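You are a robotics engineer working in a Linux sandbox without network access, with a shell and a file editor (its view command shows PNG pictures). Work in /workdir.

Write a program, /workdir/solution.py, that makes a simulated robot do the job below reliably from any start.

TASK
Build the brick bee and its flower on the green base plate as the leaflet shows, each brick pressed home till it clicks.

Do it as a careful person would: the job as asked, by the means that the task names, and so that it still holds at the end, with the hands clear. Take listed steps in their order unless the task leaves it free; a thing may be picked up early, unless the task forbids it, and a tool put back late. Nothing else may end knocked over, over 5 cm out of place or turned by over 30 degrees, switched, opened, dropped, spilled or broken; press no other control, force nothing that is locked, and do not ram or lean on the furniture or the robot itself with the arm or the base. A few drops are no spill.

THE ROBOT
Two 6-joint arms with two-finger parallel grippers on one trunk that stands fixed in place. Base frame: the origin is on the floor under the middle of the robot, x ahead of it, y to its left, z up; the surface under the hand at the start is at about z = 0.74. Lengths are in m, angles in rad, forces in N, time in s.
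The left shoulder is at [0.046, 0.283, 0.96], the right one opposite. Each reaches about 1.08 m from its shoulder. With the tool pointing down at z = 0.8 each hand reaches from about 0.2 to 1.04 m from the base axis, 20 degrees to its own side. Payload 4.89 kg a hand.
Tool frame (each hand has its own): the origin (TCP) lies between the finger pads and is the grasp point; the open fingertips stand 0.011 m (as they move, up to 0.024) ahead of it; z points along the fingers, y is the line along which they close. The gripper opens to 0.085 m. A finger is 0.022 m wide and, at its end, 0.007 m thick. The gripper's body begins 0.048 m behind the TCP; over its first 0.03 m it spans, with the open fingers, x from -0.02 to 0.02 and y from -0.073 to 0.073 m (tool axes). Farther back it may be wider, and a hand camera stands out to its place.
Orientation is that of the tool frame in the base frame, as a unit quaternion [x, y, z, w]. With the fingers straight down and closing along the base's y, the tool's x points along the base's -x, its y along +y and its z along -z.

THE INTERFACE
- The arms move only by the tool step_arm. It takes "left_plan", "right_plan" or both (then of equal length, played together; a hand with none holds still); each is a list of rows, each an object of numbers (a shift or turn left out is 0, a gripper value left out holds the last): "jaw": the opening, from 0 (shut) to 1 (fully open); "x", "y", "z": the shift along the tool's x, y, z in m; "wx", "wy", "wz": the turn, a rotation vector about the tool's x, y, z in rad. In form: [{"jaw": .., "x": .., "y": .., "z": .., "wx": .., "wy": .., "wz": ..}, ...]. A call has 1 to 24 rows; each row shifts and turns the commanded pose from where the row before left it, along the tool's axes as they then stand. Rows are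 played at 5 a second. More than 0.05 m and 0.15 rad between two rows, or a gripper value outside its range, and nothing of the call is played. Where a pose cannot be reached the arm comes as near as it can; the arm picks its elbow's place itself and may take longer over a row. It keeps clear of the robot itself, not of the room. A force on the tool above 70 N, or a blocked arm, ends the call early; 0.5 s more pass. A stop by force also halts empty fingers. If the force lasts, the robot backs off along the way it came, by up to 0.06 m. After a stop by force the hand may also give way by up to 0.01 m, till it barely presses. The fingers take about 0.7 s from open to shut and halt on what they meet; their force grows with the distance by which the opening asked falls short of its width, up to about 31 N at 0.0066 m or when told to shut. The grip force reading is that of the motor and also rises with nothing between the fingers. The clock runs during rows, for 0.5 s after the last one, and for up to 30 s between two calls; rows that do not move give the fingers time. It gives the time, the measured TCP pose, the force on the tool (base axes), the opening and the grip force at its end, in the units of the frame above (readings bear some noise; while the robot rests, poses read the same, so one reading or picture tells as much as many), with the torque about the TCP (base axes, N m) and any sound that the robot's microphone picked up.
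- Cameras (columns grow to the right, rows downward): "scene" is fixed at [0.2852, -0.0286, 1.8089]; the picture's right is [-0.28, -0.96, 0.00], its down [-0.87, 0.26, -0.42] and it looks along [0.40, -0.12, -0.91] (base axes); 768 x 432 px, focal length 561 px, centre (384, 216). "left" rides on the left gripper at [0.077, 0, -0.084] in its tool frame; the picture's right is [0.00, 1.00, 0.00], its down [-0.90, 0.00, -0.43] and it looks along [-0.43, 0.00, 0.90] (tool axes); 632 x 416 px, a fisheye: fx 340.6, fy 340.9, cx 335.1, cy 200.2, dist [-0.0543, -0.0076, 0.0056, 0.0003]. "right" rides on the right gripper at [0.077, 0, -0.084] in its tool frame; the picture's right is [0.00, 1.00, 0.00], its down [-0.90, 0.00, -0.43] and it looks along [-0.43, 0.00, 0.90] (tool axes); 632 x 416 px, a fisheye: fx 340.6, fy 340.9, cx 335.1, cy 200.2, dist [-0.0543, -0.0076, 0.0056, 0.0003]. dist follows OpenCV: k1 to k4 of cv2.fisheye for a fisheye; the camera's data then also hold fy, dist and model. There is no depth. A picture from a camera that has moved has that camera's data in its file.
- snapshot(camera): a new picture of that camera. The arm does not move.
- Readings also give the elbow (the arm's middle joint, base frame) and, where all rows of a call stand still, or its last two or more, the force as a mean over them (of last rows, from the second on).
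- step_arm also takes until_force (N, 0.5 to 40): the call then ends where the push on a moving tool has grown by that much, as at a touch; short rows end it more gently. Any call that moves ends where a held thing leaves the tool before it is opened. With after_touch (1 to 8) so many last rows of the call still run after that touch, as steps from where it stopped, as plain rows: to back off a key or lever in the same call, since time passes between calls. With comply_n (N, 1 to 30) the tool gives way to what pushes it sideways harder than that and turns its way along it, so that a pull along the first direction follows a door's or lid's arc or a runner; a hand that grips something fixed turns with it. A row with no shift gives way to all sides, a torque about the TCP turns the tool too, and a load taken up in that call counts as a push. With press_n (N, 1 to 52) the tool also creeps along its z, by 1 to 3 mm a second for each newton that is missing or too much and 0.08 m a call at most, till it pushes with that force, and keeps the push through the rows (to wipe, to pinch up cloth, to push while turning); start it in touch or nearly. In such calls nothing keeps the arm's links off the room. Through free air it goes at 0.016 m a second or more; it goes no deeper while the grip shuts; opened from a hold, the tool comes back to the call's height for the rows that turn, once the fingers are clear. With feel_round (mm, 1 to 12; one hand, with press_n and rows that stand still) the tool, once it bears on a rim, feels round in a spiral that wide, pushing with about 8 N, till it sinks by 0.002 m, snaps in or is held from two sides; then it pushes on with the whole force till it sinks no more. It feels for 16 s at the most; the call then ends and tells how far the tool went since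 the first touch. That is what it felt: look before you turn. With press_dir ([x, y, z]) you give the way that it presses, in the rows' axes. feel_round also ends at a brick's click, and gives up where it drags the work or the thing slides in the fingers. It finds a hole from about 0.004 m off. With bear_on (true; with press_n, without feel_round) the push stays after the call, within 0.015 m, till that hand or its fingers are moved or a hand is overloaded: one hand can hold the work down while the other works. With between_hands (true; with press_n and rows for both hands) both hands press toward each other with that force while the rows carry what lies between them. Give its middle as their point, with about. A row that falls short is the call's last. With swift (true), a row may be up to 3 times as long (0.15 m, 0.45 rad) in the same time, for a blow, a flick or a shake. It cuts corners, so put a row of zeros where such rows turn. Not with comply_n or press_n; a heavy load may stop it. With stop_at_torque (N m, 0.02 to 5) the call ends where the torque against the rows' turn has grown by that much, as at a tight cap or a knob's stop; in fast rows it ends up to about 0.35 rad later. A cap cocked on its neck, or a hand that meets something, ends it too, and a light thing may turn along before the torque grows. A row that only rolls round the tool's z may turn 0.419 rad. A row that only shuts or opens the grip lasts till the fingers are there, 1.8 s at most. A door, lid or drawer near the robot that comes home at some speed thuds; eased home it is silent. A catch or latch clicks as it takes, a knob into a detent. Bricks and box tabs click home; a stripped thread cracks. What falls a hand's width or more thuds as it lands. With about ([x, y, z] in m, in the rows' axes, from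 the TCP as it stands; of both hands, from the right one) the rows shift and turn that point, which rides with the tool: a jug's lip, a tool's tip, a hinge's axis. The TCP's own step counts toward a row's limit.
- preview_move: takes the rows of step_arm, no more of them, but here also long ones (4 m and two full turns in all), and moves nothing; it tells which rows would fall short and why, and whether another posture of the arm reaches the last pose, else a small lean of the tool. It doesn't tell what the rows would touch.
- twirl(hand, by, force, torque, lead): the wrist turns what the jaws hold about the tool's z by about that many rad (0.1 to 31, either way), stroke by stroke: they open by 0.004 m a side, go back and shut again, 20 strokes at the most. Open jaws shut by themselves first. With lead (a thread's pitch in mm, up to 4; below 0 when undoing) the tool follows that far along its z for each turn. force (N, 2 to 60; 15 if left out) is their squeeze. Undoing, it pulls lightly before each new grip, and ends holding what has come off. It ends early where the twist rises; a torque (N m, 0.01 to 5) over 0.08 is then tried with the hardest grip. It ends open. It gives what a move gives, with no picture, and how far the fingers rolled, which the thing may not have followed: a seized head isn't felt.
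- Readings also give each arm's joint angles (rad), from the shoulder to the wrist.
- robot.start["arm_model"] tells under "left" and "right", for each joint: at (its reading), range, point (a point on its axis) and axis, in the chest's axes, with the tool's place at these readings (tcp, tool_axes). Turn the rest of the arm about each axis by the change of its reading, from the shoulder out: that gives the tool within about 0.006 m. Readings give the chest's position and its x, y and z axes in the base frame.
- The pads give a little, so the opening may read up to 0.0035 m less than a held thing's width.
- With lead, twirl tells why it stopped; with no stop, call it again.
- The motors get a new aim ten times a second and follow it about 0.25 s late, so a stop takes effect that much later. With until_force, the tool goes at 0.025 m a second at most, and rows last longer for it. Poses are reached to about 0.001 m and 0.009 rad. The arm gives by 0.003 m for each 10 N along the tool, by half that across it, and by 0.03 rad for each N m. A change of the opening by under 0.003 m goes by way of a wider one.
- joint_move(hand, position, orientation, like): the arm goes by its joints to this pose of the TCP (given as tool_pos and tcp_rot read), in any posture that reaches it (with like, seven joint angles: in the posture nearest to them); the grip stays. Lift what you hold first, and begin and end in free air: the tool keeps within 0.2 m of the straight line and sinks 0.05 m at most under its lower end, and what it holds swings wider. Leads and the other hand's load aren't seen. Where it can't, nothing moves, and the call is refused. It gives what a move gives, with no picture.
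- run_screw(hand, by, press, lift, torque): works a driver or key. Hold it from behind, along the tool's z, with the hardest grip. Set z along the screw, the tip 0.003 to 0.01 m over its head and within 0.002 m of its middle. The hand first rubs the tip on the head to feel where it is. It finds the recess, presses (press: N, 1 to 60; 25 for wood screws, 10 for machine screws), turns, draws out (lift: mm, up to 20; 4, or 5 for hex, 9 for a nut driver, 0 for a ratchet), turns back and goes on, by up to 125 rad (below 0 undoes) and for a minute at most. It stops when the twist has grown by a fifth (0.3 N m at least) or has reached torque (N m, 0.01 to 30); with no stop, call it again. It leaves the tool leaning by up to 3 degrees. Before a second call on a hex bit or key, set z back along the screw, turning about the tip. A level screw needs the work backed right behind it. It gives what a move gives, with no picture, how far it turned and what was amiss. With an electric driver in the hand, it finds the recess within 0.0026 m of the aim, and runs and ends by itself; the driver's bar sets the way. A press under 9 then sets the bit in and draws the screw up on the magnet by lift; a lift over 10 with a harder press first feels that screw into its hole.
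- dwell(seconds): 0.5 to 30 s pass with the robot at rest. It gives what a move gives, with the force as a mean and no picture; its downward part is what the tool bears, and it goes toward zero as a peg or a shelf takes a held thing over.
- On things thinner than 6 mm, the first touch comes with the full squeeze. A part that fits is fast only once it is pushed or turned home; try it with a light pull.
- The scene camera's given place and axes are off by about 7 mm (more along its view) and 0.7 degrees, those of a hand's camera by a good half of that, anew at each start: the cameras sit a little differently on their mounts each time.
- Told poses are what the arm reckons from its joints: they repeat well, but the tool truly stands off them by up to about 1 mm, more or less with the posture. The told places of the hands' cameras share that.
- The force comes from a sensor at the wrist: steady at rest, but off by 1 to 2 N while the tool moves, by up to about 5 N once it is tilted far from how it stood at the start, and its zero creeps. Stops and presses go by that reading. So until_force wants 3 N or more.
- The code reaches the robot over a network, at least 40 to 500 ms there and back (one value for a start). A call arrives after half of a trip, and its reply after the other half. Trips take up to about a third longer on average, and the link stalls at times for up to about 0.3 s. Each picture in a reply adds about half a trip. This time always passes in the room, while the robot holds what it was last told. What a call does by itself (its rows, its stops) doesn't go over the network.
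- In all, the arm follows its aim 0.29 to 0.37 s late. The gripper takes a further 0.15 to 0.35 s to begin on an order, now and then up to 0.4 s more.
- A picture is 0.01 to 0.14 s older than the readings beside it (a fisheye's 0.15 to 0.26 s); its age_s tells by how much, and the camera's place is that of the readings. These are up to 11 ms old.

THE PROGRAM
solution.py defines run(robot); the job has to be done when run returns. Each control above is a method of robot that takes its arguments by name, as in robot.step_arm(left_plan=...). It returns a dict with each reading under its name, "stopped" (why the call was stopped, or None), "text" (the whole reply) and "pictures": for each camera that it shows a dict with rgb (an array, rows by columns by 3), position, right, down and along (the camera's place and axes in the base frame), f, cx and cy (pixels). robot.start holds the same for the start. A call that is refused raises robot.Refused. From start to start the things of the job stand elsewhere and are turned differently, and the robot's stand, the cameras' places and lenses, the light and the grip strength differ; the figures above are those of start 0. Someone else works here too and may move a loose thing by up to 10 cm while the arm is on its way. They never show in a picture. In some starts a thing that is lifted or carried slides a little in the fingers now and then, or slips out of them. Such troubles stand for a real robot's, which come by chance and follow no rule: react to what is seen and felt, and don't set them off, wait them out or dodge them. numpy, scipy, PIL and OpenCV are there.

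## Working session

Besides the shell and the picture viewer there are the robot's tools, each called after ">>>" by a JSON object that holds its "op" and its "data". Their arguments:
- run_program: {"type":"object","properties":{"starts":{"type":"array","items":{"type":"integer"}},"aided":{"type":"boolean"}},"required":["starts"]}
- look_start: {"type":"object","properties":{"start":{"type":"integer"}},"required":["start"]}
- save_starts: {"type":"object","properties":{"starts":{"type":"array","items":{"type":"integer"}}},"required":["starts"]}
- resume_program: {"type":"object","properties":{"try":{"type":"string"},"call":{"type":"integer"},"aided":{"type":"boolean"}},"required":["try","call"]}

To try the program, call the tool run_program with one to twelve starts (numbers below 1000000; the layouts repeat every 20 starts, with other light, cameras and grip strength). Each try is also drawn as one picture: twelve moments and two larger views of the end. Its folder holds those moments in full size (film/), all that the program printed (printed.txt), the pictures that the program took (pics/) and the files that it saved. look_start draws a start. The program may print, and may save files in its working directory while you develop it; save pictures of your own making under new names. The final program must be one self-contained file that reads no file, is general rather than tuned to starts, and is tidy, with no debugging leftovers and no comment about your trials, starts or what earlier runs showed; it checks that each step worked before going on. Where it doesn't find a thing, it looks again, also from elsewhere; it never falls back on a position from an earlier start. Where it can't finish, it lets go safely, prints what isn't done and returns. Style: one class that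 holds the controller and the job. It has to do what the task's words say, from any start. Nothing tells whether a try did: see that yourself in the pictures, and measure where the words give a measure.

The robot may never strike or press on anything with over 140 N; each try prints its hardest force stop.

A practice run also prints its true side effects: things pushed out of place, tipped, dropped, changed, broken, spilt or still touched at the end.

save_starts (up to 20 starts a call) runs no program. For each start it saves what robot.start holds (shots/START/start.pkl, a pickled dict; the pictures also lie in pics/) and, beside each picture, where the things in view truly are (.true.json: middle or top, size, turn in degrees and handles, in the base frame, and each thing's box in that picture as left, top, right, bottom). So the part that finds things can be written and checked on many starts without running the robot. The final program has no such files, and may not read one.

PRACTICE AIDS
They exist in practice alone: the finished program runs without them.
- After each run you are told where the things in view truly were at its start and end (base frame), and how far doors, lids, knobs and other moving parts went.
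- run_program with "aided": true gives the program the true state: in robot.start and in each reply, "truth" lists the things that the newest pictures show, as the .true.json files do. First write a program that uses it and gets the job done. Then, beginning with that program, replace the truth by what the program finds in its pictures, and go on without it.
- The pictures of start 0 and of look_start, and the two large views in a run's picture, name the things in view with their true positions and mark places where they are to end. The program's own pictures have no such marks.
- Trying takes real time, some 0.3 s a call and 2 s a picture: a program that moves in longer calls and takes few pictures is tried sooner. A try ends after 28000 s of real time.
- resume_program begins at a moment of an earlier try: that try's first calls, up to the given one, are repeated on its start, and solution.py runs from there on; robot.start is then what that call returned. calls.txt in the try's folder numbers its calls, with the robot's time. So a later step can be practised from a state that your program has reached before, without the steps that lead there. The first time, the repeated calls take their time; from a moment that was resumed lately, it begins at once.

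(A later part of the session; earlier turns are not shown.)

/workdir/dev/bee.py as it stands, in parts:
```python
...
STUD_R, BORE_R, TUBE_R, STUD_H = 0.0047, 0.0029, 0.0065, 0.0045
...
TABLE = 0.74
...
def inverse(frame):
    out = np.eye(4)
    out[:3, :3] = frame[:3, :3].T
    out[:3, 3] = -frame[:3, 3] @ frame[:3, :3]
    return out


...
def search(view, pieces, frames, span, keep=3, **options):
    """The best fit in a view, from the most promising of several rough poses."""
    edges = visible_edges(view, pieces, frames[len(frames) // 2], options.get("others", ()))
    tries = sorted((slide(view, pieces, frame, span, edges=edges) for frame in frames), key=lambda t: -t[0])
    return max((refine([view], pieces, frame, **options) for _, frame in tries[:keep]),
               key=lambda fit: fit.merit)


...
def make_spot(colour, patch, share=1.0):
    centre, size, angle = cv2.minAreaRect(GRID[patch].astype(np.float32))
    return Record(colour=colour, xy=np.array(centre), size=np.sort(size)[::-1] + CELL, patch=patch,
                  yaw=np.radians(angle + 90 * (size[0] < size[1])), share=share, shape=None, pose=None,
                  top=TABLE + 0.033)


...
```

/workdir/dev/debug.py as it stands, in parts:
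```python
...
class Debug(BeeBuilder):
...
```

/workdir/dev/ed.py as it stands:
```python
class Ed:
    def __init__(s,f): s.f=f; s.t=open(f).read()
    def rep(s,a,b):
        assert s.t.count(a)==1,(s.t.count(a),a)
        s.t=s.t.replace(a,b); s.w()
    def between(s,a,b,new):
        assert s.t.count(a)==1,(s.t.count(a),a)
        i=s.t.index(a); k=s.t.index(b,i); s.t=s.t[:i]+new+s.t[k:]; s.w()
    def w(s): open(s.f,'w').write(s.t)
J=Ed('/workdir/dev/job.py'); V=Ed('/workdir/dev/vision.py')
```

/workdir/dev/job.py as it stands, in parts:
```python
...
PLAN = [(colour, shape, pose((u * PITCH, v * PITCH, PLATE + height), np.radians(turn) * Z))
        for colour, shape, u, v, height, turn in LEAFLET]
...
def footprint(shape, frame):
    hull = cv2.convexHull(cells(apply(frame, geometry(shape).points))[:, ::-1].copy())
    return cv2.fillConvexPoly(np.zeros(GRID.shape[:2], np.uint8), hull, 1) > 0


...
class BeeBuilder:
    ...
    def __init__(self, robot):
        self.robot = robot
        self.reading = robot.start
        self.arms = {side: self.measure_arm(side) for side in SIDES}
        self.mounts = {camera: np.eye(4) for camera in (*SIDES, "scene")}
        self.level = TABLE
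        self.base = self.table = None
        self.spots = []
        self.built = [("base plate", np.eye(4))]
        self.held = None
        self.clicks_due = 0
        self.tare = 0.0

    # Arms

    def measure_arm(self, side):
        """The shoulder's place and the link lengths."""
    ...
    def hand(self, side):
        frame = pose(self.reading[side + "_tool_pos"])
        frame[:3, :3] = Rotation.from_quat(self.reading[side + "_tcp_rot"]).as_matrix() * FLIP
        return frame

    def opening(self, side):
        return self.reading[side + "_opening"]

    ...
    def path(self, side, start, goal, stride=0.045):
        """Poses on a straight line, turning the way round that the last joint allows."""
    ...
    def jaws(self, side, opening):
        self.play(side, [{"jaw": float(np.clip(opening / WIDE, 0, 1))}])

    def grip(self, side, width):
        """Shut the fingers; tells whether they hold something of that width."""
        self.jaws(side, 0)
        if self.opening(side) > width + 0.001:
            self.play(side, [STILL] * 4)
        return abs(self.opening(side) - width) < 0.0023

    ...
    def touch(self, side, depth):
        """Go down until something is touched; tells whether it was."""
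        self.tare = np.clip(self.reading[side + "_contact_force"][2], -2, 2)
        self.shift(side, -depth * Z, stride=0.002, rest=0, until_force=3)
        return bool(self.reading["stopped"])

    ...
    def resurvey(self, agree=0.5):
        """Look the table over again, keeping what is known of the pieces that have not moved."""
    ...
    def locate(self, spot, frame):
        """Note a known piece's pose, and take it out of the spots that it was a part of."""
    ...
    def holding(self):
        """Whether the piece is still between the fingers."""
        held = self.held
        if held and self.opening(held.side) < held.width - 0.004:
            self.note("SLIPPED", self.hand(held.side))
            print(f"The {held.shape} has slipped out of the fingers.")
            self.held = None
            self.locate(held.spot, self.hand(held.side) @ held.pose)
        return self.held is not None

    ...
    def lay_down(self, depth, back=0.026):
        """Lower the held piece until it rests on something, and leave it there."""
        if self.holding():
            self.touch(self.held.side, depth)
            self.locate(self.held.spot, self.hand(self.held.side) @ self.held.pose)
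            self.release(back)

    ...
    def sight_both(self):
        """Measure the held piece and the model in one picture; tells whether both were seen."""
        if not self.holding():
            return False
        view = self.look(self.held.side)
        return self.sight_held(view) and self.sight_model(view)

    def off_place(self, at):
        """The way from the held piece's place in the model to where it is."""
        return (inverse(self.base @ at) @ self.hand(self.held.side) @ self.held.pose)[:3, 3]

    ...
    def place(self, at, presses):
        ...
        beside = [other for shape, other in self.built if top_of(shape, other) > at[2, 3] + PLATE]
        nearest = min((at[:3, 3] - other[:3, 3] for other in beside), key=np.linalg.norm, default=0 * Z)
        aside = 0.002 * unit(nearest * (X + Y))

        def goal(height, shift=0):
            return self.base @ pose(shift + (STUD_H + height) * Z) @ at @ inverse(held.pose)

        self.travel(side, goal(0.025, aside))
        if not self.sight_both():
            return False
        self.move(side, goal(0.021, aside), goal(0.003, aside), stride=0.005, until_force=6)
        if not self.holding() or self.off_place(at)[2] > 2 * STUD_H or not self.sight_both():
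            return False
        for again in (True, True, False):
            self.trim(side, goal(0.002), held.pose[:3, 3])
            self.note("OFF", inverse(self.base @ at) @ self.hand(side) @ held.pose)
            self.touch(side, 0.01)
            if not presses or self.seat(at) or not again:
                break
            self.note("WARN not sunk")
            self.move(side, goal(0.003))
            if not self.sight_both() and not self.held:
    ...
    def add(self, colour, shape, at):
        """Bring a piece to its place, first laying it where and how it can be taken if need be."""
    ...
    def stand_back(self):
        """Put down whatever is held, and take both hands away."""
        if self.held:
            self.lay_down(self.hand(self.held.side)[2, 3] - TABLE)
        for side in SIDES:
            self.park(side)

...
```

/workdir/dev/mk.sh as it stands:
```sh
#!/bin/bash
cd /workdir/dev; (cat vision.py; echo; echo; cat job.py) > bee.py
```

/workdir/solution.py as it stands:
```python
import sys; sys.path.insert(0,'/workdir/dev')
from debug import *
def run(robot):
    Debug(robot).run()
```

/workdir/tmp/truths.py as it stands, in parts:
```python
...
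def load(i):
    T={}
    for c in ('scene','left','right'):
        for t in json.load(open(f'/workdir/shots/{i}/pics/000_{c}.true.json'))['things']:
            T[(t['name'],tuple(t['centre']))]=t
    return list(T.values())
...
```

>>> {"op": "run_program", "data": {"starts": [409,421,447,472,493,514,536,558]}}

```text
start 409: the program ran to its end; ended at 1107 s after 634 calls; force stops 0; side effects: none; picture: runs/028_start409/film.png
truly, at the start (base frame, m): green base plate middle [0.651, -0.095, 0.754], turned 34.0 degrees; black two-by-four brick middle [0.638, -0.469, 0.761], turned 68.0 degrees; black two-by-four brick middle [0.506, 0.315, 0.761], turned 81.0 degrees; light green round brick middle [0.454, -0.03, 0.761], turned -78.0 degrees; pink round brick middle [0.374, -0.211, 0.752], turned -116.0 degrees; black two-by-eight building plate middle [0.704, 0.073, 0.754], turned 82.0 degrees; yellow two-by-two brick middle [0.458, -0.093, 0.761], turned -106.0 degrees; black two-by-two brick middle [0.513, -0.284, 0.761], turned -106.0 degrees; yellow two-by-two brick middle [0.387, -0.044, 0.752], turned 153.0 degrees; brown two-by-two brick middle [0.41, -0.276, 0.761], turned -8.0 degrees; yellow two-by-two sloped brick middle [0.417, -0.145, 0.761], turned -2.0 degrees; black two-by-two brick middle [0.392, 0.145, 0.757], turned 129.0 degrees; yellow two-by-two brick middle [0.595, 0.058, 0.761], turned 26.0 degrees; brown two-by-two brick middle [0.469, -0.146, 0.761], turned 77.0 degrees; white two-by-six building plate middle [0.66, -0.265, 0.754], turned -106.0 degrees; white two-by-six building plate middle [0.454, 0.414, 0.745], turned -23.0 degrees
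truly, at the end (base frame, m): green base plate middle [0.63, -0.103, 0.754], turned 33.0 degrees; black two-by-four brick middle [0.643, -0.094, 0.767], turned -57.0 degrees; black two-by-four brick middle [0.59, -0.129, 0.767], turned -57.0 degrees; light green round brick middle [0.701, -0.095, 0.767], turned -57.0 degrees; pink round brick middle [0.701, -0.095, 0.786], turned -57.0 degrees; black two-by-eight building plate middle [0.616, -0.111, 0.78], turned 33.0 degrees; black two-by-two brick middle [0.603, -0.12, 0.793], turned -57.0 degrees; yellow two-by-two brick middle [0.63, -0.103, 0.793], turned 123.0 degrees; yellow two-by-two sloped brick middle [0.576, -0.137, 0.812], turned -147.0 degrees; black two-by-two brick middle [0.603, -0.12, 0.812], turned 123.0 degrees; yellow two-by-two brick middle [0.576, -0.137, 0.793], turned 33.0 degrees; brown two-by-two brick middle [0.657, -0.085, 0.812], turned 123.0 degrees; white two-by-six building plate middle [0.63, -0.103, 0.825], turned 123.0 degrees; white two-by-six building plate middle [0.603, -0.12, 0.825], turned -57.0 degrees; black two-by-two building plate middle [0.603, -0.12, 0.831], turned -147.0 degrees; yellow two-by-two building plate middle [0.63, -0.103, 0.831], turned 33.0 degrees
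The bee and its flower are built.

start 421: the program ran to its end; ended at 1241 s after 730 calls; force stops 0; side effects: none; picture: runs/028_start421/film.png
truly, at the start (base frame, m): green base plate middle [0.851, 0.139, 0.754], turned -16.0 degrees; black two-by-four brick middle [0.868, -0.284, 0.761], turned 116.0 degrees; black two-by-four brick middle [0.683, 0.206, 0.761], turned -135.0 degrees; light green round brick middle [0.588, -0.267, 0.752], turned -164.0 degrees; pink round brick middle [0.89, -0.056, 0.761], turned -91.0 degrees; black two-by-eight building plate middle [0.805, 0.348, 0.754], turned -17.0 degrees; yellow two-by-two brick middle [0.784, -0.242, 0.761], turned 32.0 degrees; black two-by-two brick middle [0.697, -0.346, 0.761], turned -172.0 degrees; yellow two-by-two brick middle [0.593, 0.134, 0.757], turned -140.0 degrees; brown two-by-two brick middle [0.679, 0.031, 0.761], turned -71.0 degrees; yellow two-by-two sloped brick middle [0.667, -0.297, 0.761], turned 178.0 degrees; black two-by-two brick middle [0.795, 0.458, 0.761], turned 42.0 degrees; yellow two-by-two brick middle [0.724, 0.468, 0.758], turned -88.0 degrees; brown two-by-two brick middle [0.764, 0.249, 0.761], turned 133.0 degrees; white two-by-six building plate middle [0.65, -0.128, 0.754], turned -172.0 degrees; white two-by-six building plate middle [0.627, 0.454, 0.754], turned 179.0 degrees
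truly, at the end (base frame, m): green base plate middle [0.838, 0.132, 0.754], turned -18.0 degrees; black two-by-four brick middle [0.854, 0.127, 0.767], turned -108.0 degrees; black two-by-four brick middle [0.793, 0.146, 0.767], turned -108.0 degrees; light green round brick middle [0.89, 0.082, 0.767], turned 162.0 degrees; pink round brick middle [0.89, 0.082, 0.786], turned -108.0 degrees; black two-by-eight building plate middle [0.823, 0.136, 0.78], turned -18.0 degrees; yellow two-by-two brick middle [0.778, 0.151, 0.793], turned -18.0 degrees; black two-by-two brick middle [0.808, 0.141, 0.793], turned -108.0 degrees; yellow two-by-two brick middle [0.839, 0.132, 0.812], turned 162.0 degrees; brown two-by-two brick middle [0.869, 0.122, 0.793], turned -108.0 degrees; yellow two-by-two sloped brick middle [0.778, 0.151, 0.812], turned 162.0 degrees; black two-by-two brick middle [0.808, 0.141, 0.812], turned -18.0 degrees; yellow two-by-two brick middle [0.839, 0.132, 0.793], turned -18.0 degrees; brown two-by-two brick middle [0.869, 0.122, 0.812], turned 162.0 degrees; white two-by-six building plate middle [0.808, 0.141, 0.825], turned -108.0 degrees; white two-by-six building plate middle [0.839, 0.132, 0.825], turned -108.0 degrees
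The 2x2 brick has slipped out of the fingers.
The bee and its flower are built.

start 447: the program ran to its end; ended at 1045 s after 605 calls; force stops 0; side effects: none; picture: runs/028_start447/film.png
truly, at the start (base frame, m): green base plate middle [0.733, 0.005, 0.754], turned 114.0 degrees; black two-by-four brick middle [0.568, -0.172, 0.761], turned -176.0 degrees; black two-by-four brick middle [0.616, 0.038, 0.761], turned 95.0 degrees; light green round brick middle [0.714, -0.542, 0.752], turned 136.0 degrees; pink round brick middle [0.587, -0.284, 0.761], turned 119.0 degrees; black two-by-eight building plate middle [0.89, 0.275, 0.753], turned -122.0 degrees; yellow two-by-two brick middle [0.851, -0.231, 0.761], turned 76.0 degrees; black two-by-two brick middle [0.646, -0.138, 0.761], turned -83.0 degrees; yellow two-by-two brick middle [0.619, 0.376, 0.756], turned -96.0 degrees; brown two-by-two brick middle [0.537, -0.342, 0.756], turned 71.0 degrees; yellow two-by-two sloped brick middle [0.645, -0.208, 0.761], turned -62.0 degrees; black two-by-two brick middle [0.674, 0.239, 0.761], turned 116.0 degrees; yellow two-by-two brick middle [0.849, 0.057, 0.761], turned 33.0 degrees; brown two-by-two brick middle [0.611, -0.032, 0.761], turned 17.0 degrees; white two-by-six building plate middle [0.628, -0.42, 0.754], turned 83.0 degrees; white two-by-six building plate middle [0.703, 0.312, 0.754], turned -11.0 degrees
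truly, at the end (base frame, m): green base plate middle [0.72, 0.007, 0.754], turned 114.0 degrees; black two-by-four brick middle [0.74, -0.036, 0.767], turned -156.0 degrees; black two-by-four brick middle [0.713, 0.022, 0.767], turned -156.0 degrees; light green round brick middle [0.723, 0.079, 0.767], turned 114.0 degrees; pink round brick middle [0.723, 0.079, 0.786], turned 24.0 degrees; black two-by-eight building plate middle [0.727, -0.007, 0.78], turned 114.0 degrees; yellow two-by-two brick middle [0.747, -0.051, 0.793], turned 24.0 degrees; black two-by-two brick middle [0.733, -0.022, 0.793], turned -155.0 degrees; brown two-by-two brick middle [0.707, 0.036, 0.812], turned 24.0 degrees; yellow two-by-two sloped brick middle [0.746, -0.051, 0.812], turned -66.0 degrees; black two-by-two brick middle [0.733, -0.022, 0.812], turned 24.0 degrees; yellow two-by-two brick middle [0.72, 0.007, 0.793], turned -66.0 degrees; brown two-by-two brick middle [0.707, 0.036, 0.793], turned -66.0 degrees; white two-by-six building plate middle [0.72, 0.007, 0.825], turned 25.0 degrees; white two-by-six building plate middle [0.733, -0.022, 0.825], turned 24.0 degrees; black two-by-two building plate middle [0.733, -0.022, 0.831], turned -66.0 degrees
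The bee and its flower are built.

start 472: the program ran to its end; ended at 1815 s after 1005 calls; force stops 0; side effects: none; picture: runs/028_start472/film.png
truly, at the start (base frame, m): green base plate middle [0.74, -0.052, 0.754], turned -89.0 degrees; black two-by-four brick middle [0.561, -0.277, 0.759], turned -7.0 degrees; black two-by-four brick middle [0.757, 0.219, 0.761], turned 174.0 degrees; light green round brick middle [0.605, -0.417, 0.761], turned -73.0 degrees; pink round brick middle [0.749, -0.262, 0.761], turned -72.0 degrees; black two-by-eight building plate middle [0.648, 0.17, 0.754], turned 69.0 degrees; yellow two-by-two brick middle [0.558, -0.126, 0.757], turned -92.0 degrees; black two-by-two brick middle [0.705, -0.436, 0.761], turned 173.0 degrees; yellow two-by-two brick middle [0.836, 0.104, 0.761], turned 72.0 degrees; brown two-by-two brick middle [0.847, -0.003, 0.761], turned 124.0 degrees; yellow two-by-two sloped brick middle [0.853, -0.228, 0.761], turned -25.0 degrees; black two-by-two brick middle [0.626, 0.003, 0.761], turned -32.0 degrees; yellow two-by-two brick middle [0.642, -0.075, 0.761], turned -128.0 degrees; brown two-by-two brick middle [0.738, 0.063, 0.761], turned 107.0 degrees; white two-by-six building plate middle [0.826, -0.369, 0.754], turned -138.0 degrees; white two-by-six building plate middle [0.621, 0.397, 0.751], turned 76.0 degrees
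truly, at the end (base frame, m): green base plate middle [0.731, -0.019, 0.764], turned -88.0 degrees; black two-by-four brick middle [0.654, -0.219, 0.761], turned 0.0 degrees; black two-by-four brick middle [0.731, -0.037, 0.777], turned -178.0 degrees; light green round brick middle [0.605, -0.417, 0.761], turned -73.0 degrees; pink round brick middle [0.749, -0.262, 0.761], turned -72.0 degrees; black two-by-eight building plate middle [0.648, 0.17, 0.754], turned 69.0 degrees; yellow two-by-two brick middle [0.558, -0.126, 0.757], turned -92.0 degrees; black two-by-two brick middle [0.706, -0.436, 0.761], turned 173.0 degrees; yellow two-by-two brick middle [0.836, 0.104, 0.761], turned 72.0 degrees; brown two-by-two brick middle [0.847, -0.003, 0.761], turned 124.0 degrees; yellow two-by-two sloped brick middle [0.853, -0.228, 0.761], turned -25.0 degrees; black two-by-two brick middle [0.626, 0.003, 0.761], turned -32.0 degrees; yellow two-by-two brick middle [0.642, -0.075, 0.761], turned -128.0 degrees; brown two-by-two brick middle [0.74, 0.076, 0.761], turned 111.0 degrees; white two-by-six building plate middle [0.826, -0.369, 0.754], turned -138.0 degrees; white two-by-six building plate middle [0.621, 0.397, 0.751], turned 76.0 degrees
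The 2x4 brick has slipped out of the fingers.
The model is not where it was looked for.
The model is not where it was looked for.
The model is not where it was looked for.
The model is not where it was looked for.
The model is not where it was looked for.
The model is not where it was looked for.
The model is not where it was looked for.
The model is not where it was looked for.
The model is not where it was looked for.
The model is not where it was looked for.
The model is not where it was looked for.
The model is not where it was looked for.
The model is not where it was looked for.
The model is not where it was looked for.
The model is not where it was looked for.
The model is not where it was looked for.
The 2x4 brick has slipped out of the fingers.
The model is not where it was looked for.
Stopped: the black 2x4 brick does not go on
Not done: a black 2x4 brick is not on the model.
Not done: a black 2x4 brick is not on the model.
Not done: a light green round brick is not on the model.
Not done: a pink round brick is not on the model.
Not done: a black 2x8 plate is not on the model.
Not done: a yellow 2x2 brick is not on the model.
Not done: a black 2x2 brick is not on the model.
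Not done: a yellow 2x2 brick is not on the model.
Not done: a brown 2x2 brick is not on the model.
Not done: a yellow sloped brick is not on the model.
Not done: a black 2x2 brick is not on the model.
Not done: a yellow 2x2 brick is not on the model.
Not done: a brown 2x2 brick is not on the model.
Not done: a white 2x6 plate is not on the model.
Not done: a white 2x6 plate is not on the model.
Not done: a black 2x2 plate is not on the model.
Not done: a yellow 2x2 plate is not on the model.
Not done: a brown sloped brick is not on the model.
Not done: a black 1x1 round brick is not on the model.
Not done: a black 1x1 round brick is not on the model.

start 493: the program ran to its end; ended at 1232 s after 679 calls; force stops 0; side effects: none; picture: runs/028_start493/film.png
truly, at the start (base frame, m): green base plate middle [0.785, 0.118, 0.754], turned -95.0 degrees; black two-by-four brick middle [0.694, -0.169, 0.761], turned 13.0 degrees; black two-by-four brick middle [0.879, 0.381, 0.761], turned 59.0 degrees; light green round brick middle [0.734, -0.034, 0.761], turned -174.0 degrees; pink round brick middle [0.678, -0.233, 0.761], turned -55.0 degrees; black two-by-eight building plate middle [0.663, 0.529, 0.745], turned -35.0 degrees; yellow two-by-two brick middle [0.91, -0.119, 0.761], turned -64.0 degrees; black two-by-two brick middle [0.827, -0.103, 0.761], turned 83.0 degrees; yellow two-by-two brick middle [0.651, 0.015, 0.761], turned -138.0 degrees; brown two-by-two brick middle [0.877, -0.04, 0.761], turned -161.0 degrees; yellow two-by-two sloped brick middle [0.844, -0.181, 0.761], turned 80.0 degrees; black two-by-two brick middle [0.873, 0.204, 0.761], turned -114.0 degrees; yellow two-by-two brick middle [0.919, 0.128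, 0.761], turned -90.0 degrees; brown two-by-two brick middle [0.66, -0.065, 0.761], turned 75.0 degrees; white two-by-six building plate middle [0.671, -0.344, 0.754], turned -144.0 degrees; white two-by-six building plate middle [0.678, 0.389, 0.754], turned -13.0 degrees
truly, at the end (base frame, m): green base plate middle [0.778, 0.108, 0.754], turned -96.0 degrees; black two-by-four brick middle [0.78, 0.124, 0.767], turned -6.0 degrees; black two-by-four brick middle [0.773, 0.061, 0.767], turned -6.0 degrees; light green round brick middle [0.816, 0.169, 0.767], turned -96.0 degrees; pink round brick middle [0.816, 0.169, 0.786], turned -6.0 degrees; black two-by-eight building plate middle [0.776, 0.092, 0.78], turned 84.0 degrees; black two-by-two brick middle [0.775, 0.077, 0.793], turned 174.0 degrees; yellow two-by-two brick middle [0.772, 0.045, 0.793], turned -95.0 degrees; brown two-by-two brick middle [0.781, 0.14, 0.793], turned -96.0 degrees; yellow two-by-two sloped brick middle [0.772, 0.045, 0.812], turned -95.0 degrees; black two-by-two brick middle [0.775, 0.077, 0.812], turned -96.0 degrees; yellow two-by-two brick middle [0.778, 0.108, 0.793], turned -6.0 degrees; brown two-by-two brick middle [0.781, 0.14, 0.812], turned 174.0 degrees; white two-by-six building plate middle [0.778, 0.108, 0.825], turned 174.0 degrees; white two-by-six building plate middle [0.775, 0.077, 0.825], turned -6.0 degrees; black two-by-two building plate middle [0.775, 0.077, 0.831], turned -96.0 degrees
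The 2x2 brick has slipped out of the fingers.
The bee and its flower are built.

start 514: the program ran to its end; ended at 1064 s after 605 calls; force stops 0; side effects: none; picture: runs/028_start514/film.png
truly, at the start (base frame, m): green base plate middle [0.707, -0.114, 0.754], turned 117.0 degrees; black two-by-four brick middle [0.57, -0.303, 0.761], turned -160.0 degrees; black two-by-four brick middle [0.771, 0.03, 0.761], turned -95.0 degrees; light green round brick middle [0.676, -0.512, 0.761], turned 97.0 degrees; pink round brick middle [0.444, -0.398, 0.757], turned 99.0 degrees; black two-by-eight building plate middle [0.584, 0.333, 0.752], turned 80.0 degrees; yellow two-by-two brick middle [0.444, -0.055, 0.757], turned -78.0 degrees; black two-by-two brick middle [0.433, -0.274, 0.756], turned -127.0 degrees; yellow two-by-two brick middle [0.564, 0.001, 0.761], turned 167.0 degrees; brown two-by-two brick middle [0.59, -0.466, 0.761], turned 174.0 degrees; yellow two-by-two sloped brick middle [0.715, -0.416, 0.761], turned 163.0 degrees; black two-by-two brick middle [0.72, 0.287, 0.761], turned -76.0 degrees; yellow two-by-two brick middle [0.548, 0.087, 0.761], turned 13.0 degrees; brown two-by-two brick middle [0.457, -0.006, 0.761], turned 6.0 degrees; white two-by-six building plate middle [0.699, -0.319, 0.754], turned -167.0 degrees; white two-by-six building plate middle [0.598, 0.216, 0.754], turned -16.0 degrees
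truly, at the end (base frame, m): green base plate middle [0.694, -0.103, 0.754], turned 116.0 degrees; black two-by-four brick middle [0.701, -0.117, 0.767], turned -154.0 degrees; black two-by-four brick middle [0.673, -0.06, 0.767], turned -154.0 degrees; light green round brick middle [0.694, -0.175, 0.767], turned 26.0 degrees; pink round brick middle [0.694, -0.175, 0.786], turned 26.0 degrees; black two-by-eight building plate middle [0.687, -0.089, 0.78], turned -64.0 degrees; yellow two-by-two brick middle [0.694, -0.103, 0.812], turned -154.0 degrees; yellow two-by-two brick middle [0.666, -0.045, 0.793], turned 116.0 degrees; brown two-by-two brick middle [0.708, -0.132, 0.812], turned 116.0 degrees; yellow two-by-two sloped brick middle [0.666, -0.046, 0.812], turned 116.0 degrees; black two-by-two brick middle [0.68, -0.074, 0.793], turned -154.0 degrees; yellow two-by-two brick middle [0.694, -0.103, 0.793], turned -64.0 degrees; brown two-by-two brick middle [0.708, -0.132, 0.793], turned 26.0 degrees; white two-by-six building plate middle [0.694, -0.103, 0.825], turned -154.0 degrees; white two-by-six building plate middle [0.681, -0.074, 0.825], turned 26.0 degrees; black two-by-two building plate middle [0.681, -0.074, 0.831], turned 116.0 degrees
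The bee and its flower are built.

start 536: the program ran to its end; ended at 1094 s after 589 calls; force stops 0; side effects: none; picture: runs/028_start536/film.png
truly, at the start (base frame, m): green base plate middle [0.629, -0.111, 0.754], turned -89.0 degrees; black two-by-four brick middle [0.654, -0.479, 0.761], turned 131.0 degrees; black two-by-four brick middle [0.758, 0.099, 0.761], turned 7.0 degrees; light green round brick middle [0.437, -0.124, 0.752], turned 153.0 degrees; pink round brick middle [0.544, -0.228, 0.761], turned -74.0 degrees; black two-by-eight building plate middle [0.726, 0.217, 0.754], turned 118.0 degrees; yellow two-by-two brick middle [0.722, -0.133, 0.761], turned 125.0 degrees; black two-by-two brick middle [0.492, -0.484, 0.761], turned -171.0 degrees; yellow two-by-two brick middle [0.529, 0.234, 0.761], turned -71.0 degrees; brown two-by-two brick middle [0.767, -0.216, 0.761], turned -164.0 degrees; yellow two-by-two sloped brick middle [0.576, -0.508, 0.761], turned 39.0 degrees; black two-by-two brick middle [0.478, 0.144, 0.761], turned -43.0 degrees; yellow two-by-two brick middle [0.544, -0.1, 0.761], turned -86.0 degrees; brown two-by-two brick middle [0.688, 0.376, 0.752], turned -133.0 degrees; white two-by-six building plate middle [0.703, -0.373, 0.754], turned 139.0 degrees; white two-by-six building plate middle [0.54, 0.317, 0.753], turned -96.0 degrees
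truly, at the end (base frame, m): green base plate middle [0.62, -0.102, 0.754], turned -91.0 degrees; black two-by-four brick middle [0.62, -0.054, 0.767], turned 179.0 degrees; black two-by-four brick middle [0.62, -0.118, 0.767], turned -1.0 degrees; light green round brick middle [0.587, -0.165, 0.767], turned 89.0 degrees; pink round brick middle [0.587, -0.165, 0.786], turned 179.0 degrees; black two-by-eight building plate middle [0.62, -0.086, 0.78], turned 89.0 degrees; yellow two-by-two brick middle [0.62, -0.102, 0.793], turned -1.0 degrees; black two-by-two brick middle [0.62, -0.07, 0.793], turned 89.0 degrees; yellow two-by-two brick middle [0.62, -0.102, 0.812], turned -91.0 degrees; brown two-by-two brick middle [0.619, -0.134, 0.812], turned 89.0 degrees; yellow two-by-two sloped brick middle [0.621, -0.038, 0.812], turned 89.0 degrees; yellow two-by-two brick middle [0.621, -0.038, 0.793], turned 179.0 degrees; brown two-by-two brick middle [0.619, -0.134, 0.793], turned 89.0 degrees; white two-by-six building plate middle [0.62, -0.07, 0.825], turned 179.0 degrees; white two-by-six building plate middle [0.62, -0.102, 0.825], turned 179.0 degrees; black two-by-two building plate middle [0.62, -0.07, 0.831], turned -91.0 degrees
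The bee and its flower are built.

start 558: the program ran to its end; ended at 975 s after 572 calls; force stops 0; side effects: none; picture: runs/028_start558/film.png
truly, at the start (base frame, m): green base plate middle [0.629, -0.11, 0.754], turned -89.0 degrees; black two-by-four brick middle [0.5, -0.107, 0.761], turned -71.0 degrees; black two-by-four brick middle [0.745, 0.189, 0.761], turned 156.0 degrees; light green round brick middle [0.52, -0.219, 0.761], turned 118.0 degrees; pink round brick middle [0.444, -0.229, 0.756], turned 28.0 degrees; black two-by-eight building plate middle [0.531, 0.339, 0.751], turned 136.0 degrees; yellow two-by-two brick middle [0.687, -0.446, 0.761], turned -174.0 degrees; black two-by-two brick middle [0.604, -0.361, 0.761], turned 50.0 degrees; yellow two-by-two brick middle [0.762, -0.048, 0.761], turned 62.0 degrees; brown two-by-two brick middle [0.747, -0.308, 0.761], turned -42.0 degrees; yellow two-by-two sloped brick middle [0.738, -0.21, 0.761], turned 124.0 degrees; black two-by-two brick middle [0.432, 0.157, 0.752], turned 86.0 degrees; yellow two-by-two brick middle [0.714, -0.117, 0.761], turned -121.0 degrees; brown two-by-two brick middle [0.64, 0.059, 0.761], turned -95.0 degrees; white two-by-six building plate middle [0.677, -0.368, 0.754], turned -93.0 degrees; white two-by-six building plate middle [0.569, 0.211, 0.754], turned -174.0 degrees
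truly, at the end (base frame, m): green base plate middle [0.618, -0.1, 0.754], turned -90.0 degrees; black two-by-four brick middle [0.618, -0.116, 0.767], turned 0.0 degrees; black two-by-four brick middle [0.618, -0.052, 0.767], turned -180.0 degrees; light green round brick middle [0.586, -0.165, 0.767], turned 1.0 degrees; pink round brick middle [0.587, -0.165, 0.786], turned -89.0 degrees; black two-by-eight building plate middle [0.618, -0.084, 0.78], turned 90.0 degrees; yellow two-by-two brick middle [0.617, -0.036, 0.793], turned -179.0 degrees; yellow two-by-two brick middle [0.618, -0.101, 0.812], turned 0.0 degrees; brown two-by-two brick middle [0.618, -0.132, 0.812], turned -90.0 degrees; yellow two-by-two sloped brick middle [0.617, -0.036, 0.812], turned 90.0 degrees; black two-by-two brick middle [0.618, -0.068, 0.793], turned -90.0 degrees; yellow two-by-two brick middle [0.618, -0.101, 0.793], turned -180.0 degrees; brown two-by-two brick middle [0.618, -0.132, 0.793], turned -180.0 degrees; white two-by-six building plate middle [0.618, -0.101, 0.825], turned -180.0 degrees; white two-by-six building plate middle [0.618, -0.068, 0.825], turned -180.0 degrees; black two-by-two building plate middle [0.618, -0.068, 0.831], turned 90.0 degrees
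The bee and its flower are built.
```

```bash
cp /workdir/dev/final_v2.py /workdir/solution.py; cd /workdir/runs/028_start472; awk '/^===== 1 /,0' log.txt | grep -v "^STATE" | head -24 | cut -c1-200; echo ...; awk '/^===== 1 /,0' log.txt | grep -v "^   #\|^STATE" | sed -n 6,34p | cut -c1-170
```

```text
===== 1 black 2x4 brick
   #54 t96.5 l n9 [0.7664, 0.2253, 0.8199] F [-0.3, 0.2, 0.1] o 0.0851   
   #55 snap 23
   #56 t99.3 l n10 [0.7652, 0.2157, 0.8187] F [-0.6, 0.0, 0.2] o 0.0851   
   #57 snap 24
examine black [73.89 44.73] -> black 2x4 brick 0.7109 492.9 <757.68 218.90 748.91 | 0.9 -0.4 174.7> tilt 1
   #59 t106.5 l n6 [0.7577, 0.2175, 0.8069] F [0.1, 0.2, 0.8] o 0.0383   
   #60 snap 25
pick left True [0, 0, 0] tilt 0 0 q 0.7062 moved <0.35 -0.08 -0.32 | 0.1 -0.4 -0.1>
   #61 t109.1 l n9 [0.7574, 0.2188, 0.7813] F [-0.5, -0.3, 0.5] o 0.0383 {'until_force': 6}  
   #62 t110.3 l n3 [0.757, 0.2173, 0.7806] F [-0.3, 0.3, 0.4] o 0.0383   
   #63 t111.6 l n3 [0.7587, 0.2183, 0.7806] F [0.0, 0.2, 0.6] o 0.0383   
   #64 t112.8 l n3 [0.757, 0.2186, 0.7804] F [-0.4, 0.3, 0.2] o 0.0383   
   #65 t114.0 l n1 [0.757, 0.2186, 0.7804] F [-0.1, -0.1, 0.2] o 0.0317   
   #66 t115.5 l n4 [0.7578, 0.2181, 0.8155] F [-0.1, 0.3, -0.2] o 0.0317   
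   #67 snap 26
held q 0.748 <0.20 -0.19 -0.20 | -0.1 -0.1 -0.3> free 0.7484 <0.41 -0.41 -0.41 | -0.6 -0.4 -0.5> 
   #68 t118.1 l n9 [0.7388, -0.0685, 0.8163] F [-0.2, -0.2, 0.1] o 0.0317   
   #69 snap 27
held q 0.7033 <-0.12 0.10 0.01 | 0.0 -0.1 -0.2> free 0.7044 <0.01 -0.06 -0.04 | -0.4 -0.3 -0.3> 
model q 0.7557 <0.07 0.27 0.06 | 0.0 0.0 0.0>
   #70 t120.3 l n8 [0.7405, -0.0681, 0.8014] F [-0.7, 1.8, 2.5] o 0.0252 {'until_force': 6} stopped in row 7 (left hand): the force on the tool changed by as much as was asked; the commanded pose now 
SLIPPED <740.50 -68.10 801.40 | 0.8 0.1 1.7>
TROUBLE
...
model q 0.7557 <0.07 0.27 0.06 | 0.0 0.0 0.0>
SLIPPED <740.50 -68.10 801.40 | 0.8 0.1 1.7>
TROUBLE
base q 0.2281 <-19.13 -12.49 1.79 | 0.5 0.7 -0.7>
base q 0.2229 <-20.20 -12.21 3.10 | -0.1 0.5 178.7>
examine black [66.00 34.00] -> black 2x4 brick 0.2504 78.82 <730.87 -52.40 764.25 | -1.9 -11.3 -179.3> tilt 11
WARN junk
examine black [68.00 30.00] -> black 2x4 brick 0.5963 368.8 <563.93 -277.42 746.87 | 0.3 -12.1 173.0> tilt 12
pick right True [0, 0, 0] tilt 0 0 q 0.641 moved <0.36 0.31 -0.16 | 0.2 -0.9 0.0>
held q 0.5523 <0.69 0.09 0.04 | -0.0 0.1 0.2> free 0.5518 <0.60 0.07 0.06 | -0.1 0.3 0.2> 
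held q 0.5483 <-0.32 0.12 -0.13 | 0.0 0.1 -0.1> free 0.5447 <-0.41 0.08 -0.18 | -0.1 0.5 -0.1> 
model q 0.1531 <-31.57 -6.85 -0.41 | 0.0 -0.0 -1.1>
set down 0 <656.65 -218.32 781.17 | 0.0 0.0 0.0>
TROUBLE
base q 0.2513 <-32.77 -7.19 2.52 | -0.1 0.5 -1.0>
base q 0.2413 <-32.62 -7.01 3.47 | 0.2 0.8 178.8>
examine black [66.00 34.00] -> black 2x4 brick 0.2566 82.87 <735.40 -38.97 767.17 | 1.4 -10.4 -179.4> tilt 10
WARN junk
examine black [74.00 42.00] -> black 2x4 brick 0.5065 313.5 <655.96 -218.94 748.79 | -0.7 -0.0 179.8> tilt 1
pick right True [0, 0, 0] tilt 0 0 q 0.5048 moved <0.34 0.23 -0.29 | 0.2 0.1 0.1>
held q 0.6057 <0.28 0.06 -0.15 | 0.0 -0.0 -0.1> free 0.6079 <0.42 0.20 -0.30 | 0.4 -0.2 -0.0> 
held q 0.5092 <0.05 0.27 0.32 | 0.0 -0.1 -0.1> free 0.5148 <-0.04 0.48 0.55 | 0.7 -0.2 0.0> 
model q 0.1459 <-32.02 -6.83 0.09 | -0.0 0.0 -1.0>
set down 0 <655.96 -218.24 779.93 | 0.0 0.0 0.0>
TROUBLE
base q 0.2572 <-32.82 -7.13 2.62 | 0.4 0.8 -0.7>
base q 0.212 <-32.58 -7.23 2.87 | -0.3 0.5 179.1>
examine black [66.00 34.00] -> green 2x4 brick 0.1958 40.77 <733.09 -46.68 760.10 | -20.9 -1.1 -179.5> tilt 21
WARN junk
```

```bash
cd /workdir/runs/028_start472; grep -A3 "^SLIPPED" log.txt | head -4 | cut -c1-200; grep "^   #7[0-3] " log.txt | cut -c1-330; grep -B1 "^base q" log.txt | head -4; python3 - <<'E'
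import pickle,cv2,numpy as np,sys
sys.path.insert(0,'/workdir/dev')
t=[]
for k in (27,41,42,43,44,51):
    s=pickle.load(open('snap%03d.pkl'%k,'rb')); im=np.asarray(s['pic']['rgb'])[...,::-1][30:400,125:545].astype(float)
    im=np.clip(255*(im/np.percentile(im,99.5))**0.7,0,255).astype(np.uint8).copy(); cv2.putText(im,str(k),(5,25),0,0.8,(0,0,255),2); t.append(im)
cv2.imwrite('/workdir/tmp/f472.png',np.vstack([np.hstack(t[:3]),np.hstack(t[3:])]))
E
```

```text
SLIPPED <740.50 -68.10 801.40 | 0.8 0.1 1.7>
TROUBLE
STATE 70 cpu 22.07
   #71 t121.8 l n4 [0.7405, -0.0684, 0.9388] F [0.2, -0.1, -0.6] o 0.0252   
   #70 t120.3 l n8 [0.7405, -0.0681, 0.8014] F [-0.7, 1.8, 2.5] o 0.0252 {'until_force': 6} stopped in row 7 (left hand): the force on the tool changed by as much as was asked; the commanded pose now li 
   #71 t121.8 l n4 [0.7405, -0.0684, 0.9388] F [0.2, -0.1, -0.6] o 0.0252   
   #72 t125.4 l n15 [0.4603, 0.4203, 1.0204] F [-0.2, -0.4, -0.2] o 0.0851   {'heard': 'thud'}
   #73 snap 28
   #101 snap 41
base q 0.2281 <-19.13 -12.49 1.79 | 0.5 0.7 -0.7>
--
   #103 snap 42
```

View /workdir/tmp/f472.png

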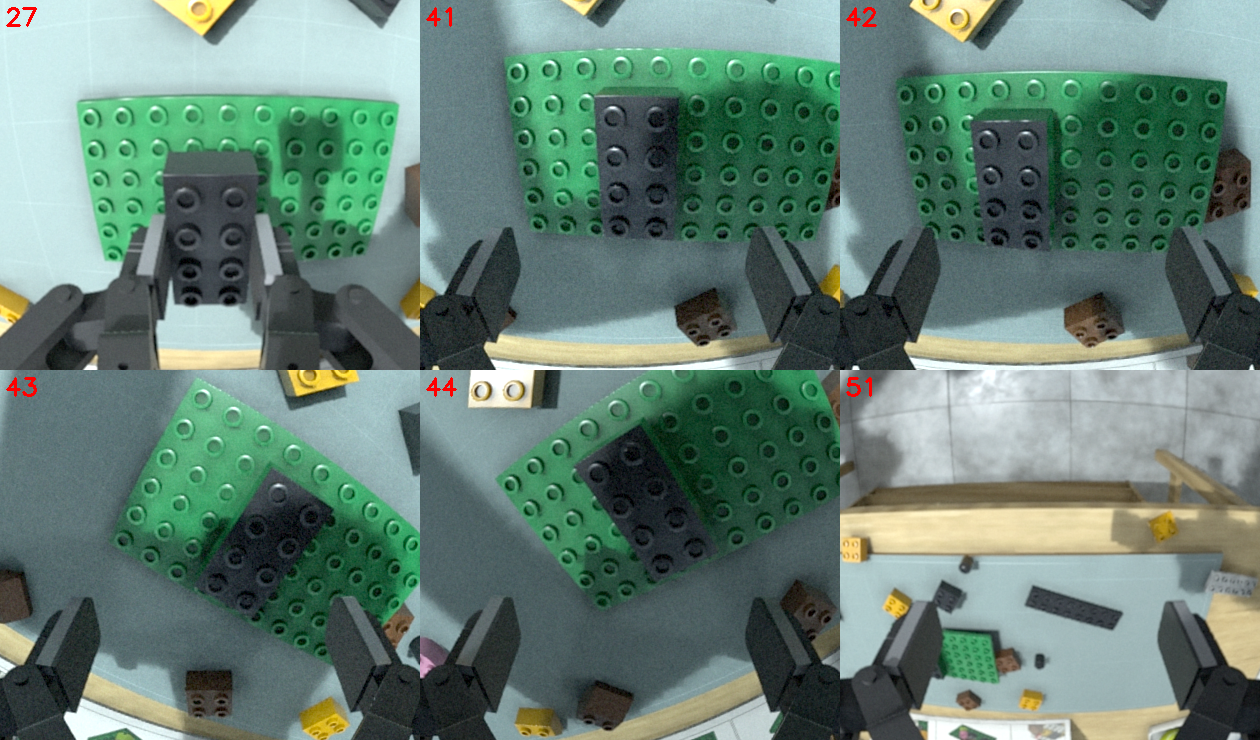

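```bash
cd /workdir/runs; python3 - <<'E'
import glob,re
for f in sorted(glob.glob('0[12][0-9]_*/log.txt')):
    L=open(f).read().split('\n'); step=''
    for i,l in enumerate(L):
        if l.startswith('====='): step=l[6:]
        if l.startswith('SLIPPED'):
            b=[x for x in L[:i] if re.search(r' o 0',x)][-1]; a=[x for x in L[i:] if re.search(r' o 0',x)][:3]
            o=lambda x: re.search(r' o (\S+)',x).group(1)+('(thud)' if 'thud' in x else '')
            print(f[:12],step,'z',b.split(']')[0].split()[-1],o(b),'->',[o(x) for x in a],'| UF' if 'until_force' in b else '')
E
```

```text
014_start2/l 5 black 2x8 plate z 0.8146 0.0 -> ['0.0', '0.0851', '0.0851'] 
015_start28/ 14 white 2x6 plate z 0.863 0.0 -> ['0.0', '0.0853', '0.0853'] 
015_start28/ 14 white 2x6 plate z 0.8476 0.0 -> ['0.0', '0.0847', '0.0847'] 
017_start41/ 2 black 2x4 brick z 0.8226 0.0 -> ['0.0', '0.0851', '0.0851'] 
018_start56/ 4 pink round brick z 0.8153 0.0 -> ['0.0', '0.0851', '0.0851'] 
018_start56/ 17 yellow 2x2 plate z 0.8544 0.0 -> ['0.0', '0.0851', '0.0851'] 
021_start62/ 7 black 2x2 brick z 0.8445 0.0 -> ['0.0', '0.0284', '0.0851'] 
021_start68/ 16 black 2x2 plate z 0.864 0.0088 -> ['0.0', '0.0851', '0.0851'] 
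023_start105 1 black 2x4 brick z 0.8151 0.0 -> ['0.0', '0.0851', '0.0851'] 
023_start106 13 brown 2x2 brick z 0.8153 0.0 -> ['0.0', '0.0385', '0.0853'] 
023_start109 15 white 2x6 plate z 0.8738 0.0 -> ['0.0', '0.0289', '0.085'] 
023_start113 7 black 2x2 brick z 0.8436 0.0 -> ['0.0', '0.0851', '0.0851'] 
025_start114 2 black 2x4 brick z 0.817 0.0 -> ['0.0', '0.0852', '0.0852'] 
025_start114 8 yellow 2x2 brick z 0.8449 0.0 -> ['0.0', '0.0852', '0.0852'] 
028_start421 13 brown 2x2 brick z 0.8671 0.0 -> ['0.0', '0.0851', '0.0851'] 
028_start472 1 black 2x4 brick z 0.8014 0.0252 -> ['0.0252', '0.0851(thud)', '0.0851'] | UF
028_start472 1 black 2x4 brick z 0.8152 0.0 -> ['0.0', '0.0851', '0.0851'] 
028_start493 13 brown 2x2 brick z 0.8662 0.0 -> ['0.0', '0.0853', '0.0853'] 
```

```bash
cd /workdir/runs; grep -A1 "until_force': 6} stopped" 02[1-8]_*/log.txt | cut -c1-150 | head -20
cd /workdir/dev; python3 - <<'E'
from ed import *
J.rep('''        """Whether the piece is still between the fingers."""
''','''        """Whether the piece is still in its grip. If not, whatever the fingers have caught is let go of gently."""
''')
J.rep('''            self.held = None
            self.locate(held.spot, self.hand(held.side) @ held.pose)
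''','''            self.held = None
            self.jaws(held.side, 0)
            if self.opening(held.side) > 0.004:
                self.touch(held.side, self.hand(held.side)[2, 3] - TABLE)
            self.jaws(held.side, held.opening)
            self.locate(held.spot, self.hand(held.side) @ held.pose)
''')
J.rep('''        if not self.holding() or self.off_place(at)[2] > 2 * STUD_H or not self.sight_both():
            return False
''','''        if not self.sight_both() or self.off_place(at)[2] > 2 * STUD_H:
            self.lay_down(0.025)
            return False
''')
E
./mk.sh; python3 mkfinal.py; cp /workdir/solution.py final_v3.py; ls /workdir/runs/028_start472/state* | head -3
grep "^STATE" /workdir/runs/028_start472/log.txt | head -2
```

```text
023_start100/log.txt:   #586 t1332.0 r n9 [0.6031, -0.0114, 0.78] F [-0.6, 0.4, 0.6] o 0.0392 {'until_force': 6} stopped in row 7 (right hand): the fo
023_start100/log.txt-WARN not gripped False 0.0392 0.0317 <4.18 0.47 -26.06 | 0.5 -114.1 0.3>
--
023_start111/log.txt:   #441 t999.9 r n8 [0.7611, -0.0634, 0.8571] F [0.2, 0.0, 0.1] o 0.0316 {'until_force': 6} stopped in row 8 (right hand): the fo
023_start111/log.txt-set down 0 <669.69 -161.35 774.36 | 0.0 0.0 0.0>
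--
023_start111/log.txt:   #541 t1199.5 r n8 [0.7614, -0.0631, 0.8558] F [0.6, 0.2, 0.5] o 0.0316 {'until_force': 6} stopped in row 8 (right hand): the f
023_start111/log.txt-set down 0 <670.07 -161.64 773.91 | 0.0 0.0 0.0>
--
023_start111/log.txt:   #591 t1299.1 r n8 [0.7607, -0.0633, 0.8551] F [-0.2, 0.1, 0.4] o 0.0316 {'until_force': 6} stopped in row 8 (right hand): the 
023_start111/log.txt-   #592 t1300.7 r n5 [0.7607, -0.0633, 0.8551] F [-0.2, -0.5, 0.5] o 0.0316 {'until_force': 3} stopped in row 3 (right hand): the
--
028_start472/log.txt:   #70 t120.3 l n8 [0.7405, -0.0681, 0.8014] F [-0.7, 1.8, 2.5] o 0.0252 {'until_force': 6} stopped in row 7 (left hand): the for
028_start472/log.txt-SLIPPED <740.50 -68.10 801.40 | 0.8 0.1 1.7>
unused def __init__
1483 lines; longest 120
/workdir/runs/028_start472/state127.pkl
/workdir/runs/028_start472/state185.pkl
/workdir/runs/028_start472/state243.pkl
STATE 53 cpu 16.41
STATE 70 cpu 22.07
```

```bash
cd /workdir/dev; python3 - <<'E'
from ed import *
J.rep('''        if not self.sight_both() or self.off_place(at)[2] > 2 * STUD_H:
            self.lay_down(0.025)
            return False
''','''        if not self.sight_both():
            self.lay_down(0.025)
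        if not self.held or self.off_place(at)[2] > 2 * STUD_H:
            return False
''')
E
./mk.sh; python3 mkfinal.py; cp /workdir/solution.py final_v3.py
cat > /workdir/solution.py <<'E'
import sys; sys.path.insert(0,'/workdir/dev')
from debug import *
def run(robot):
    d=Debug(robot,'/workdir/runs/028_start472/state70.pkl')
    spot=d.spots[-1]; spot.shape='2x4 brick'
    d.held=Record(side='left',spot=spot,shape=spot.shape,width=0.0317,pose=inverse(d.hand('left'))@spot.pose,opening=0.0387,tilt=0)
    print(d.holding()); spot.shape=None; d.clicks_due=0
    d.resurvey(); d.spots.append(make_spot('black',footprint('2x4 brick',d.base@PLAN[0][2])))
    for colour,shape,at in PLAN[:2]:
        d.add(colour,shape,at); d.built.append((shape,at)); print(d.clicks_due)
    d.stand_back()
E
```

```text
unused def __init__
1484 lines; longest 120
```

>>> {"op": "resume_program", "data": {"try": "028_start472", "call": 70}}

```text
start 472: the program ran to its end; ended at 236 s after 68 calls; force stops 0; side effects: none; picture: runs/029_start472/film.png
truly, at the start (base frame, m): green base plate middle [0.74, -0.052, 0.754], turned -89.0 degrees; black two-by-four brick middle [0.561, -0.277, 0.759], turned -7.0 degrees; black two-by-four brick middle [0.757, 0.219, 0.761], turned 174.0 degrees; light green round brick middle [0.605, -0.417, 0.761], turned -73.0 degrees; pink round brick middle [0.749, -0.262, 0.761], turned -72.0 degrees; black two-by-eight building plate middle [0.648, 0.17, 0.754], turned 69.0 degrees; yellow two-by-two brick middle [0.558, -0.126, 0.757], turned -92.0 degrees; black two-by-two brick middle [0.705, -0.436, 0.761], turned 173.0 degrees; yellow two-by-two brick middle [0.836, 0.104, 0.761], turned 72.0 degrees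; brown two-by-two brick middle [0.847, -0.003, 0.761], turned 124.0 degrees; yellow two-by-two sloped brick middle [0.853, -0.228, 0.761], turned -25.0 degrees; black two-by-two brick middle [0.626, 0.003, 0.761], turned -32.0 degrees; yellow two-by-two brick middle [0.642, -0.075, 0.761], turned -128.0 degrees; brown two-by-two brick middle [0.738, 0.063, 0.761], turned 107.0 degrees; white two-by-six building plate middle [0.826, -0.369, 0.754], turned -138.0 degrees; white two-by-six building plate middle [0.621, 0.397, 0.751], turned 76.0 degrees
truly, at the end (base frame, m): green base plate middle [0.739, -0.052, 0.754], turned -89.0 degrees; black two-by-four brick middle [0.738, -0.004, 0.767], turned 1.0 degrees; black two-by-four brick middle [0.739, -0.068, 0.767], turned -179.0 degrees; light green round brick middle [0.605, -0.417, 0.761], turned -73.0 degrees; pink round brick middle [0.749, -0.262, 0.761], turned -72.0 degrees; black two-by-eight building plate middle [0.648, 0.17, 0.754], turned 69.0 degrees; yellow two-by-two brick middle [0.558, -0.126, 0.757], turned -92.0 degrees; black two-by-two brick middle [0.705, -0.436, 0.761], turned 173.0 degrees; yellow two-by-two brick middle [0.836, 0.104, 0.761], turned 72.0 degrees; brown two-by-two brick middle [0.847, -0.003, 0.761], turned 124.0 degrees; yellow two-by-two sloped brick middle [0.853, -0.228, 0.761], turned -25.0 degrees; black two-by-two brick middle [0.626, 0.003, 0.761], turned -32.0 degrees; yellow two-by-two brick middle [0.642, -0.075, 0.761], turned -128.0 degrees; brown two-by-two brick middle [0.738, 0.063, 0.761], turned 107.0 degrees; white two-by-six building plate middle [0.826, -0.369, 0.754], turned -138.0 degrees; white two-by-six building plate middle [0.621, 0.397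, 0.751], turned 76.0 degrees
The 2x4 brick has slipped out of the fingers.
False
0
0
```

```bash
cp /workdir/dev/final_v3.py /workdir/solution.py; head -8 /workdir/solution.py
```

```text
"""Builds the brick bee and its flower on the green base plate.

The hands' cameras survey the table for patches of brick colour. Each piece is then recognised by
fitting its edges in close pictures, taken, measured in the fingers against the model, and pressed
onto its studs until it clicks. A piece that slips or is not where it was is looked for again.
"""
from functools import lru_cache
from itertools import product
```

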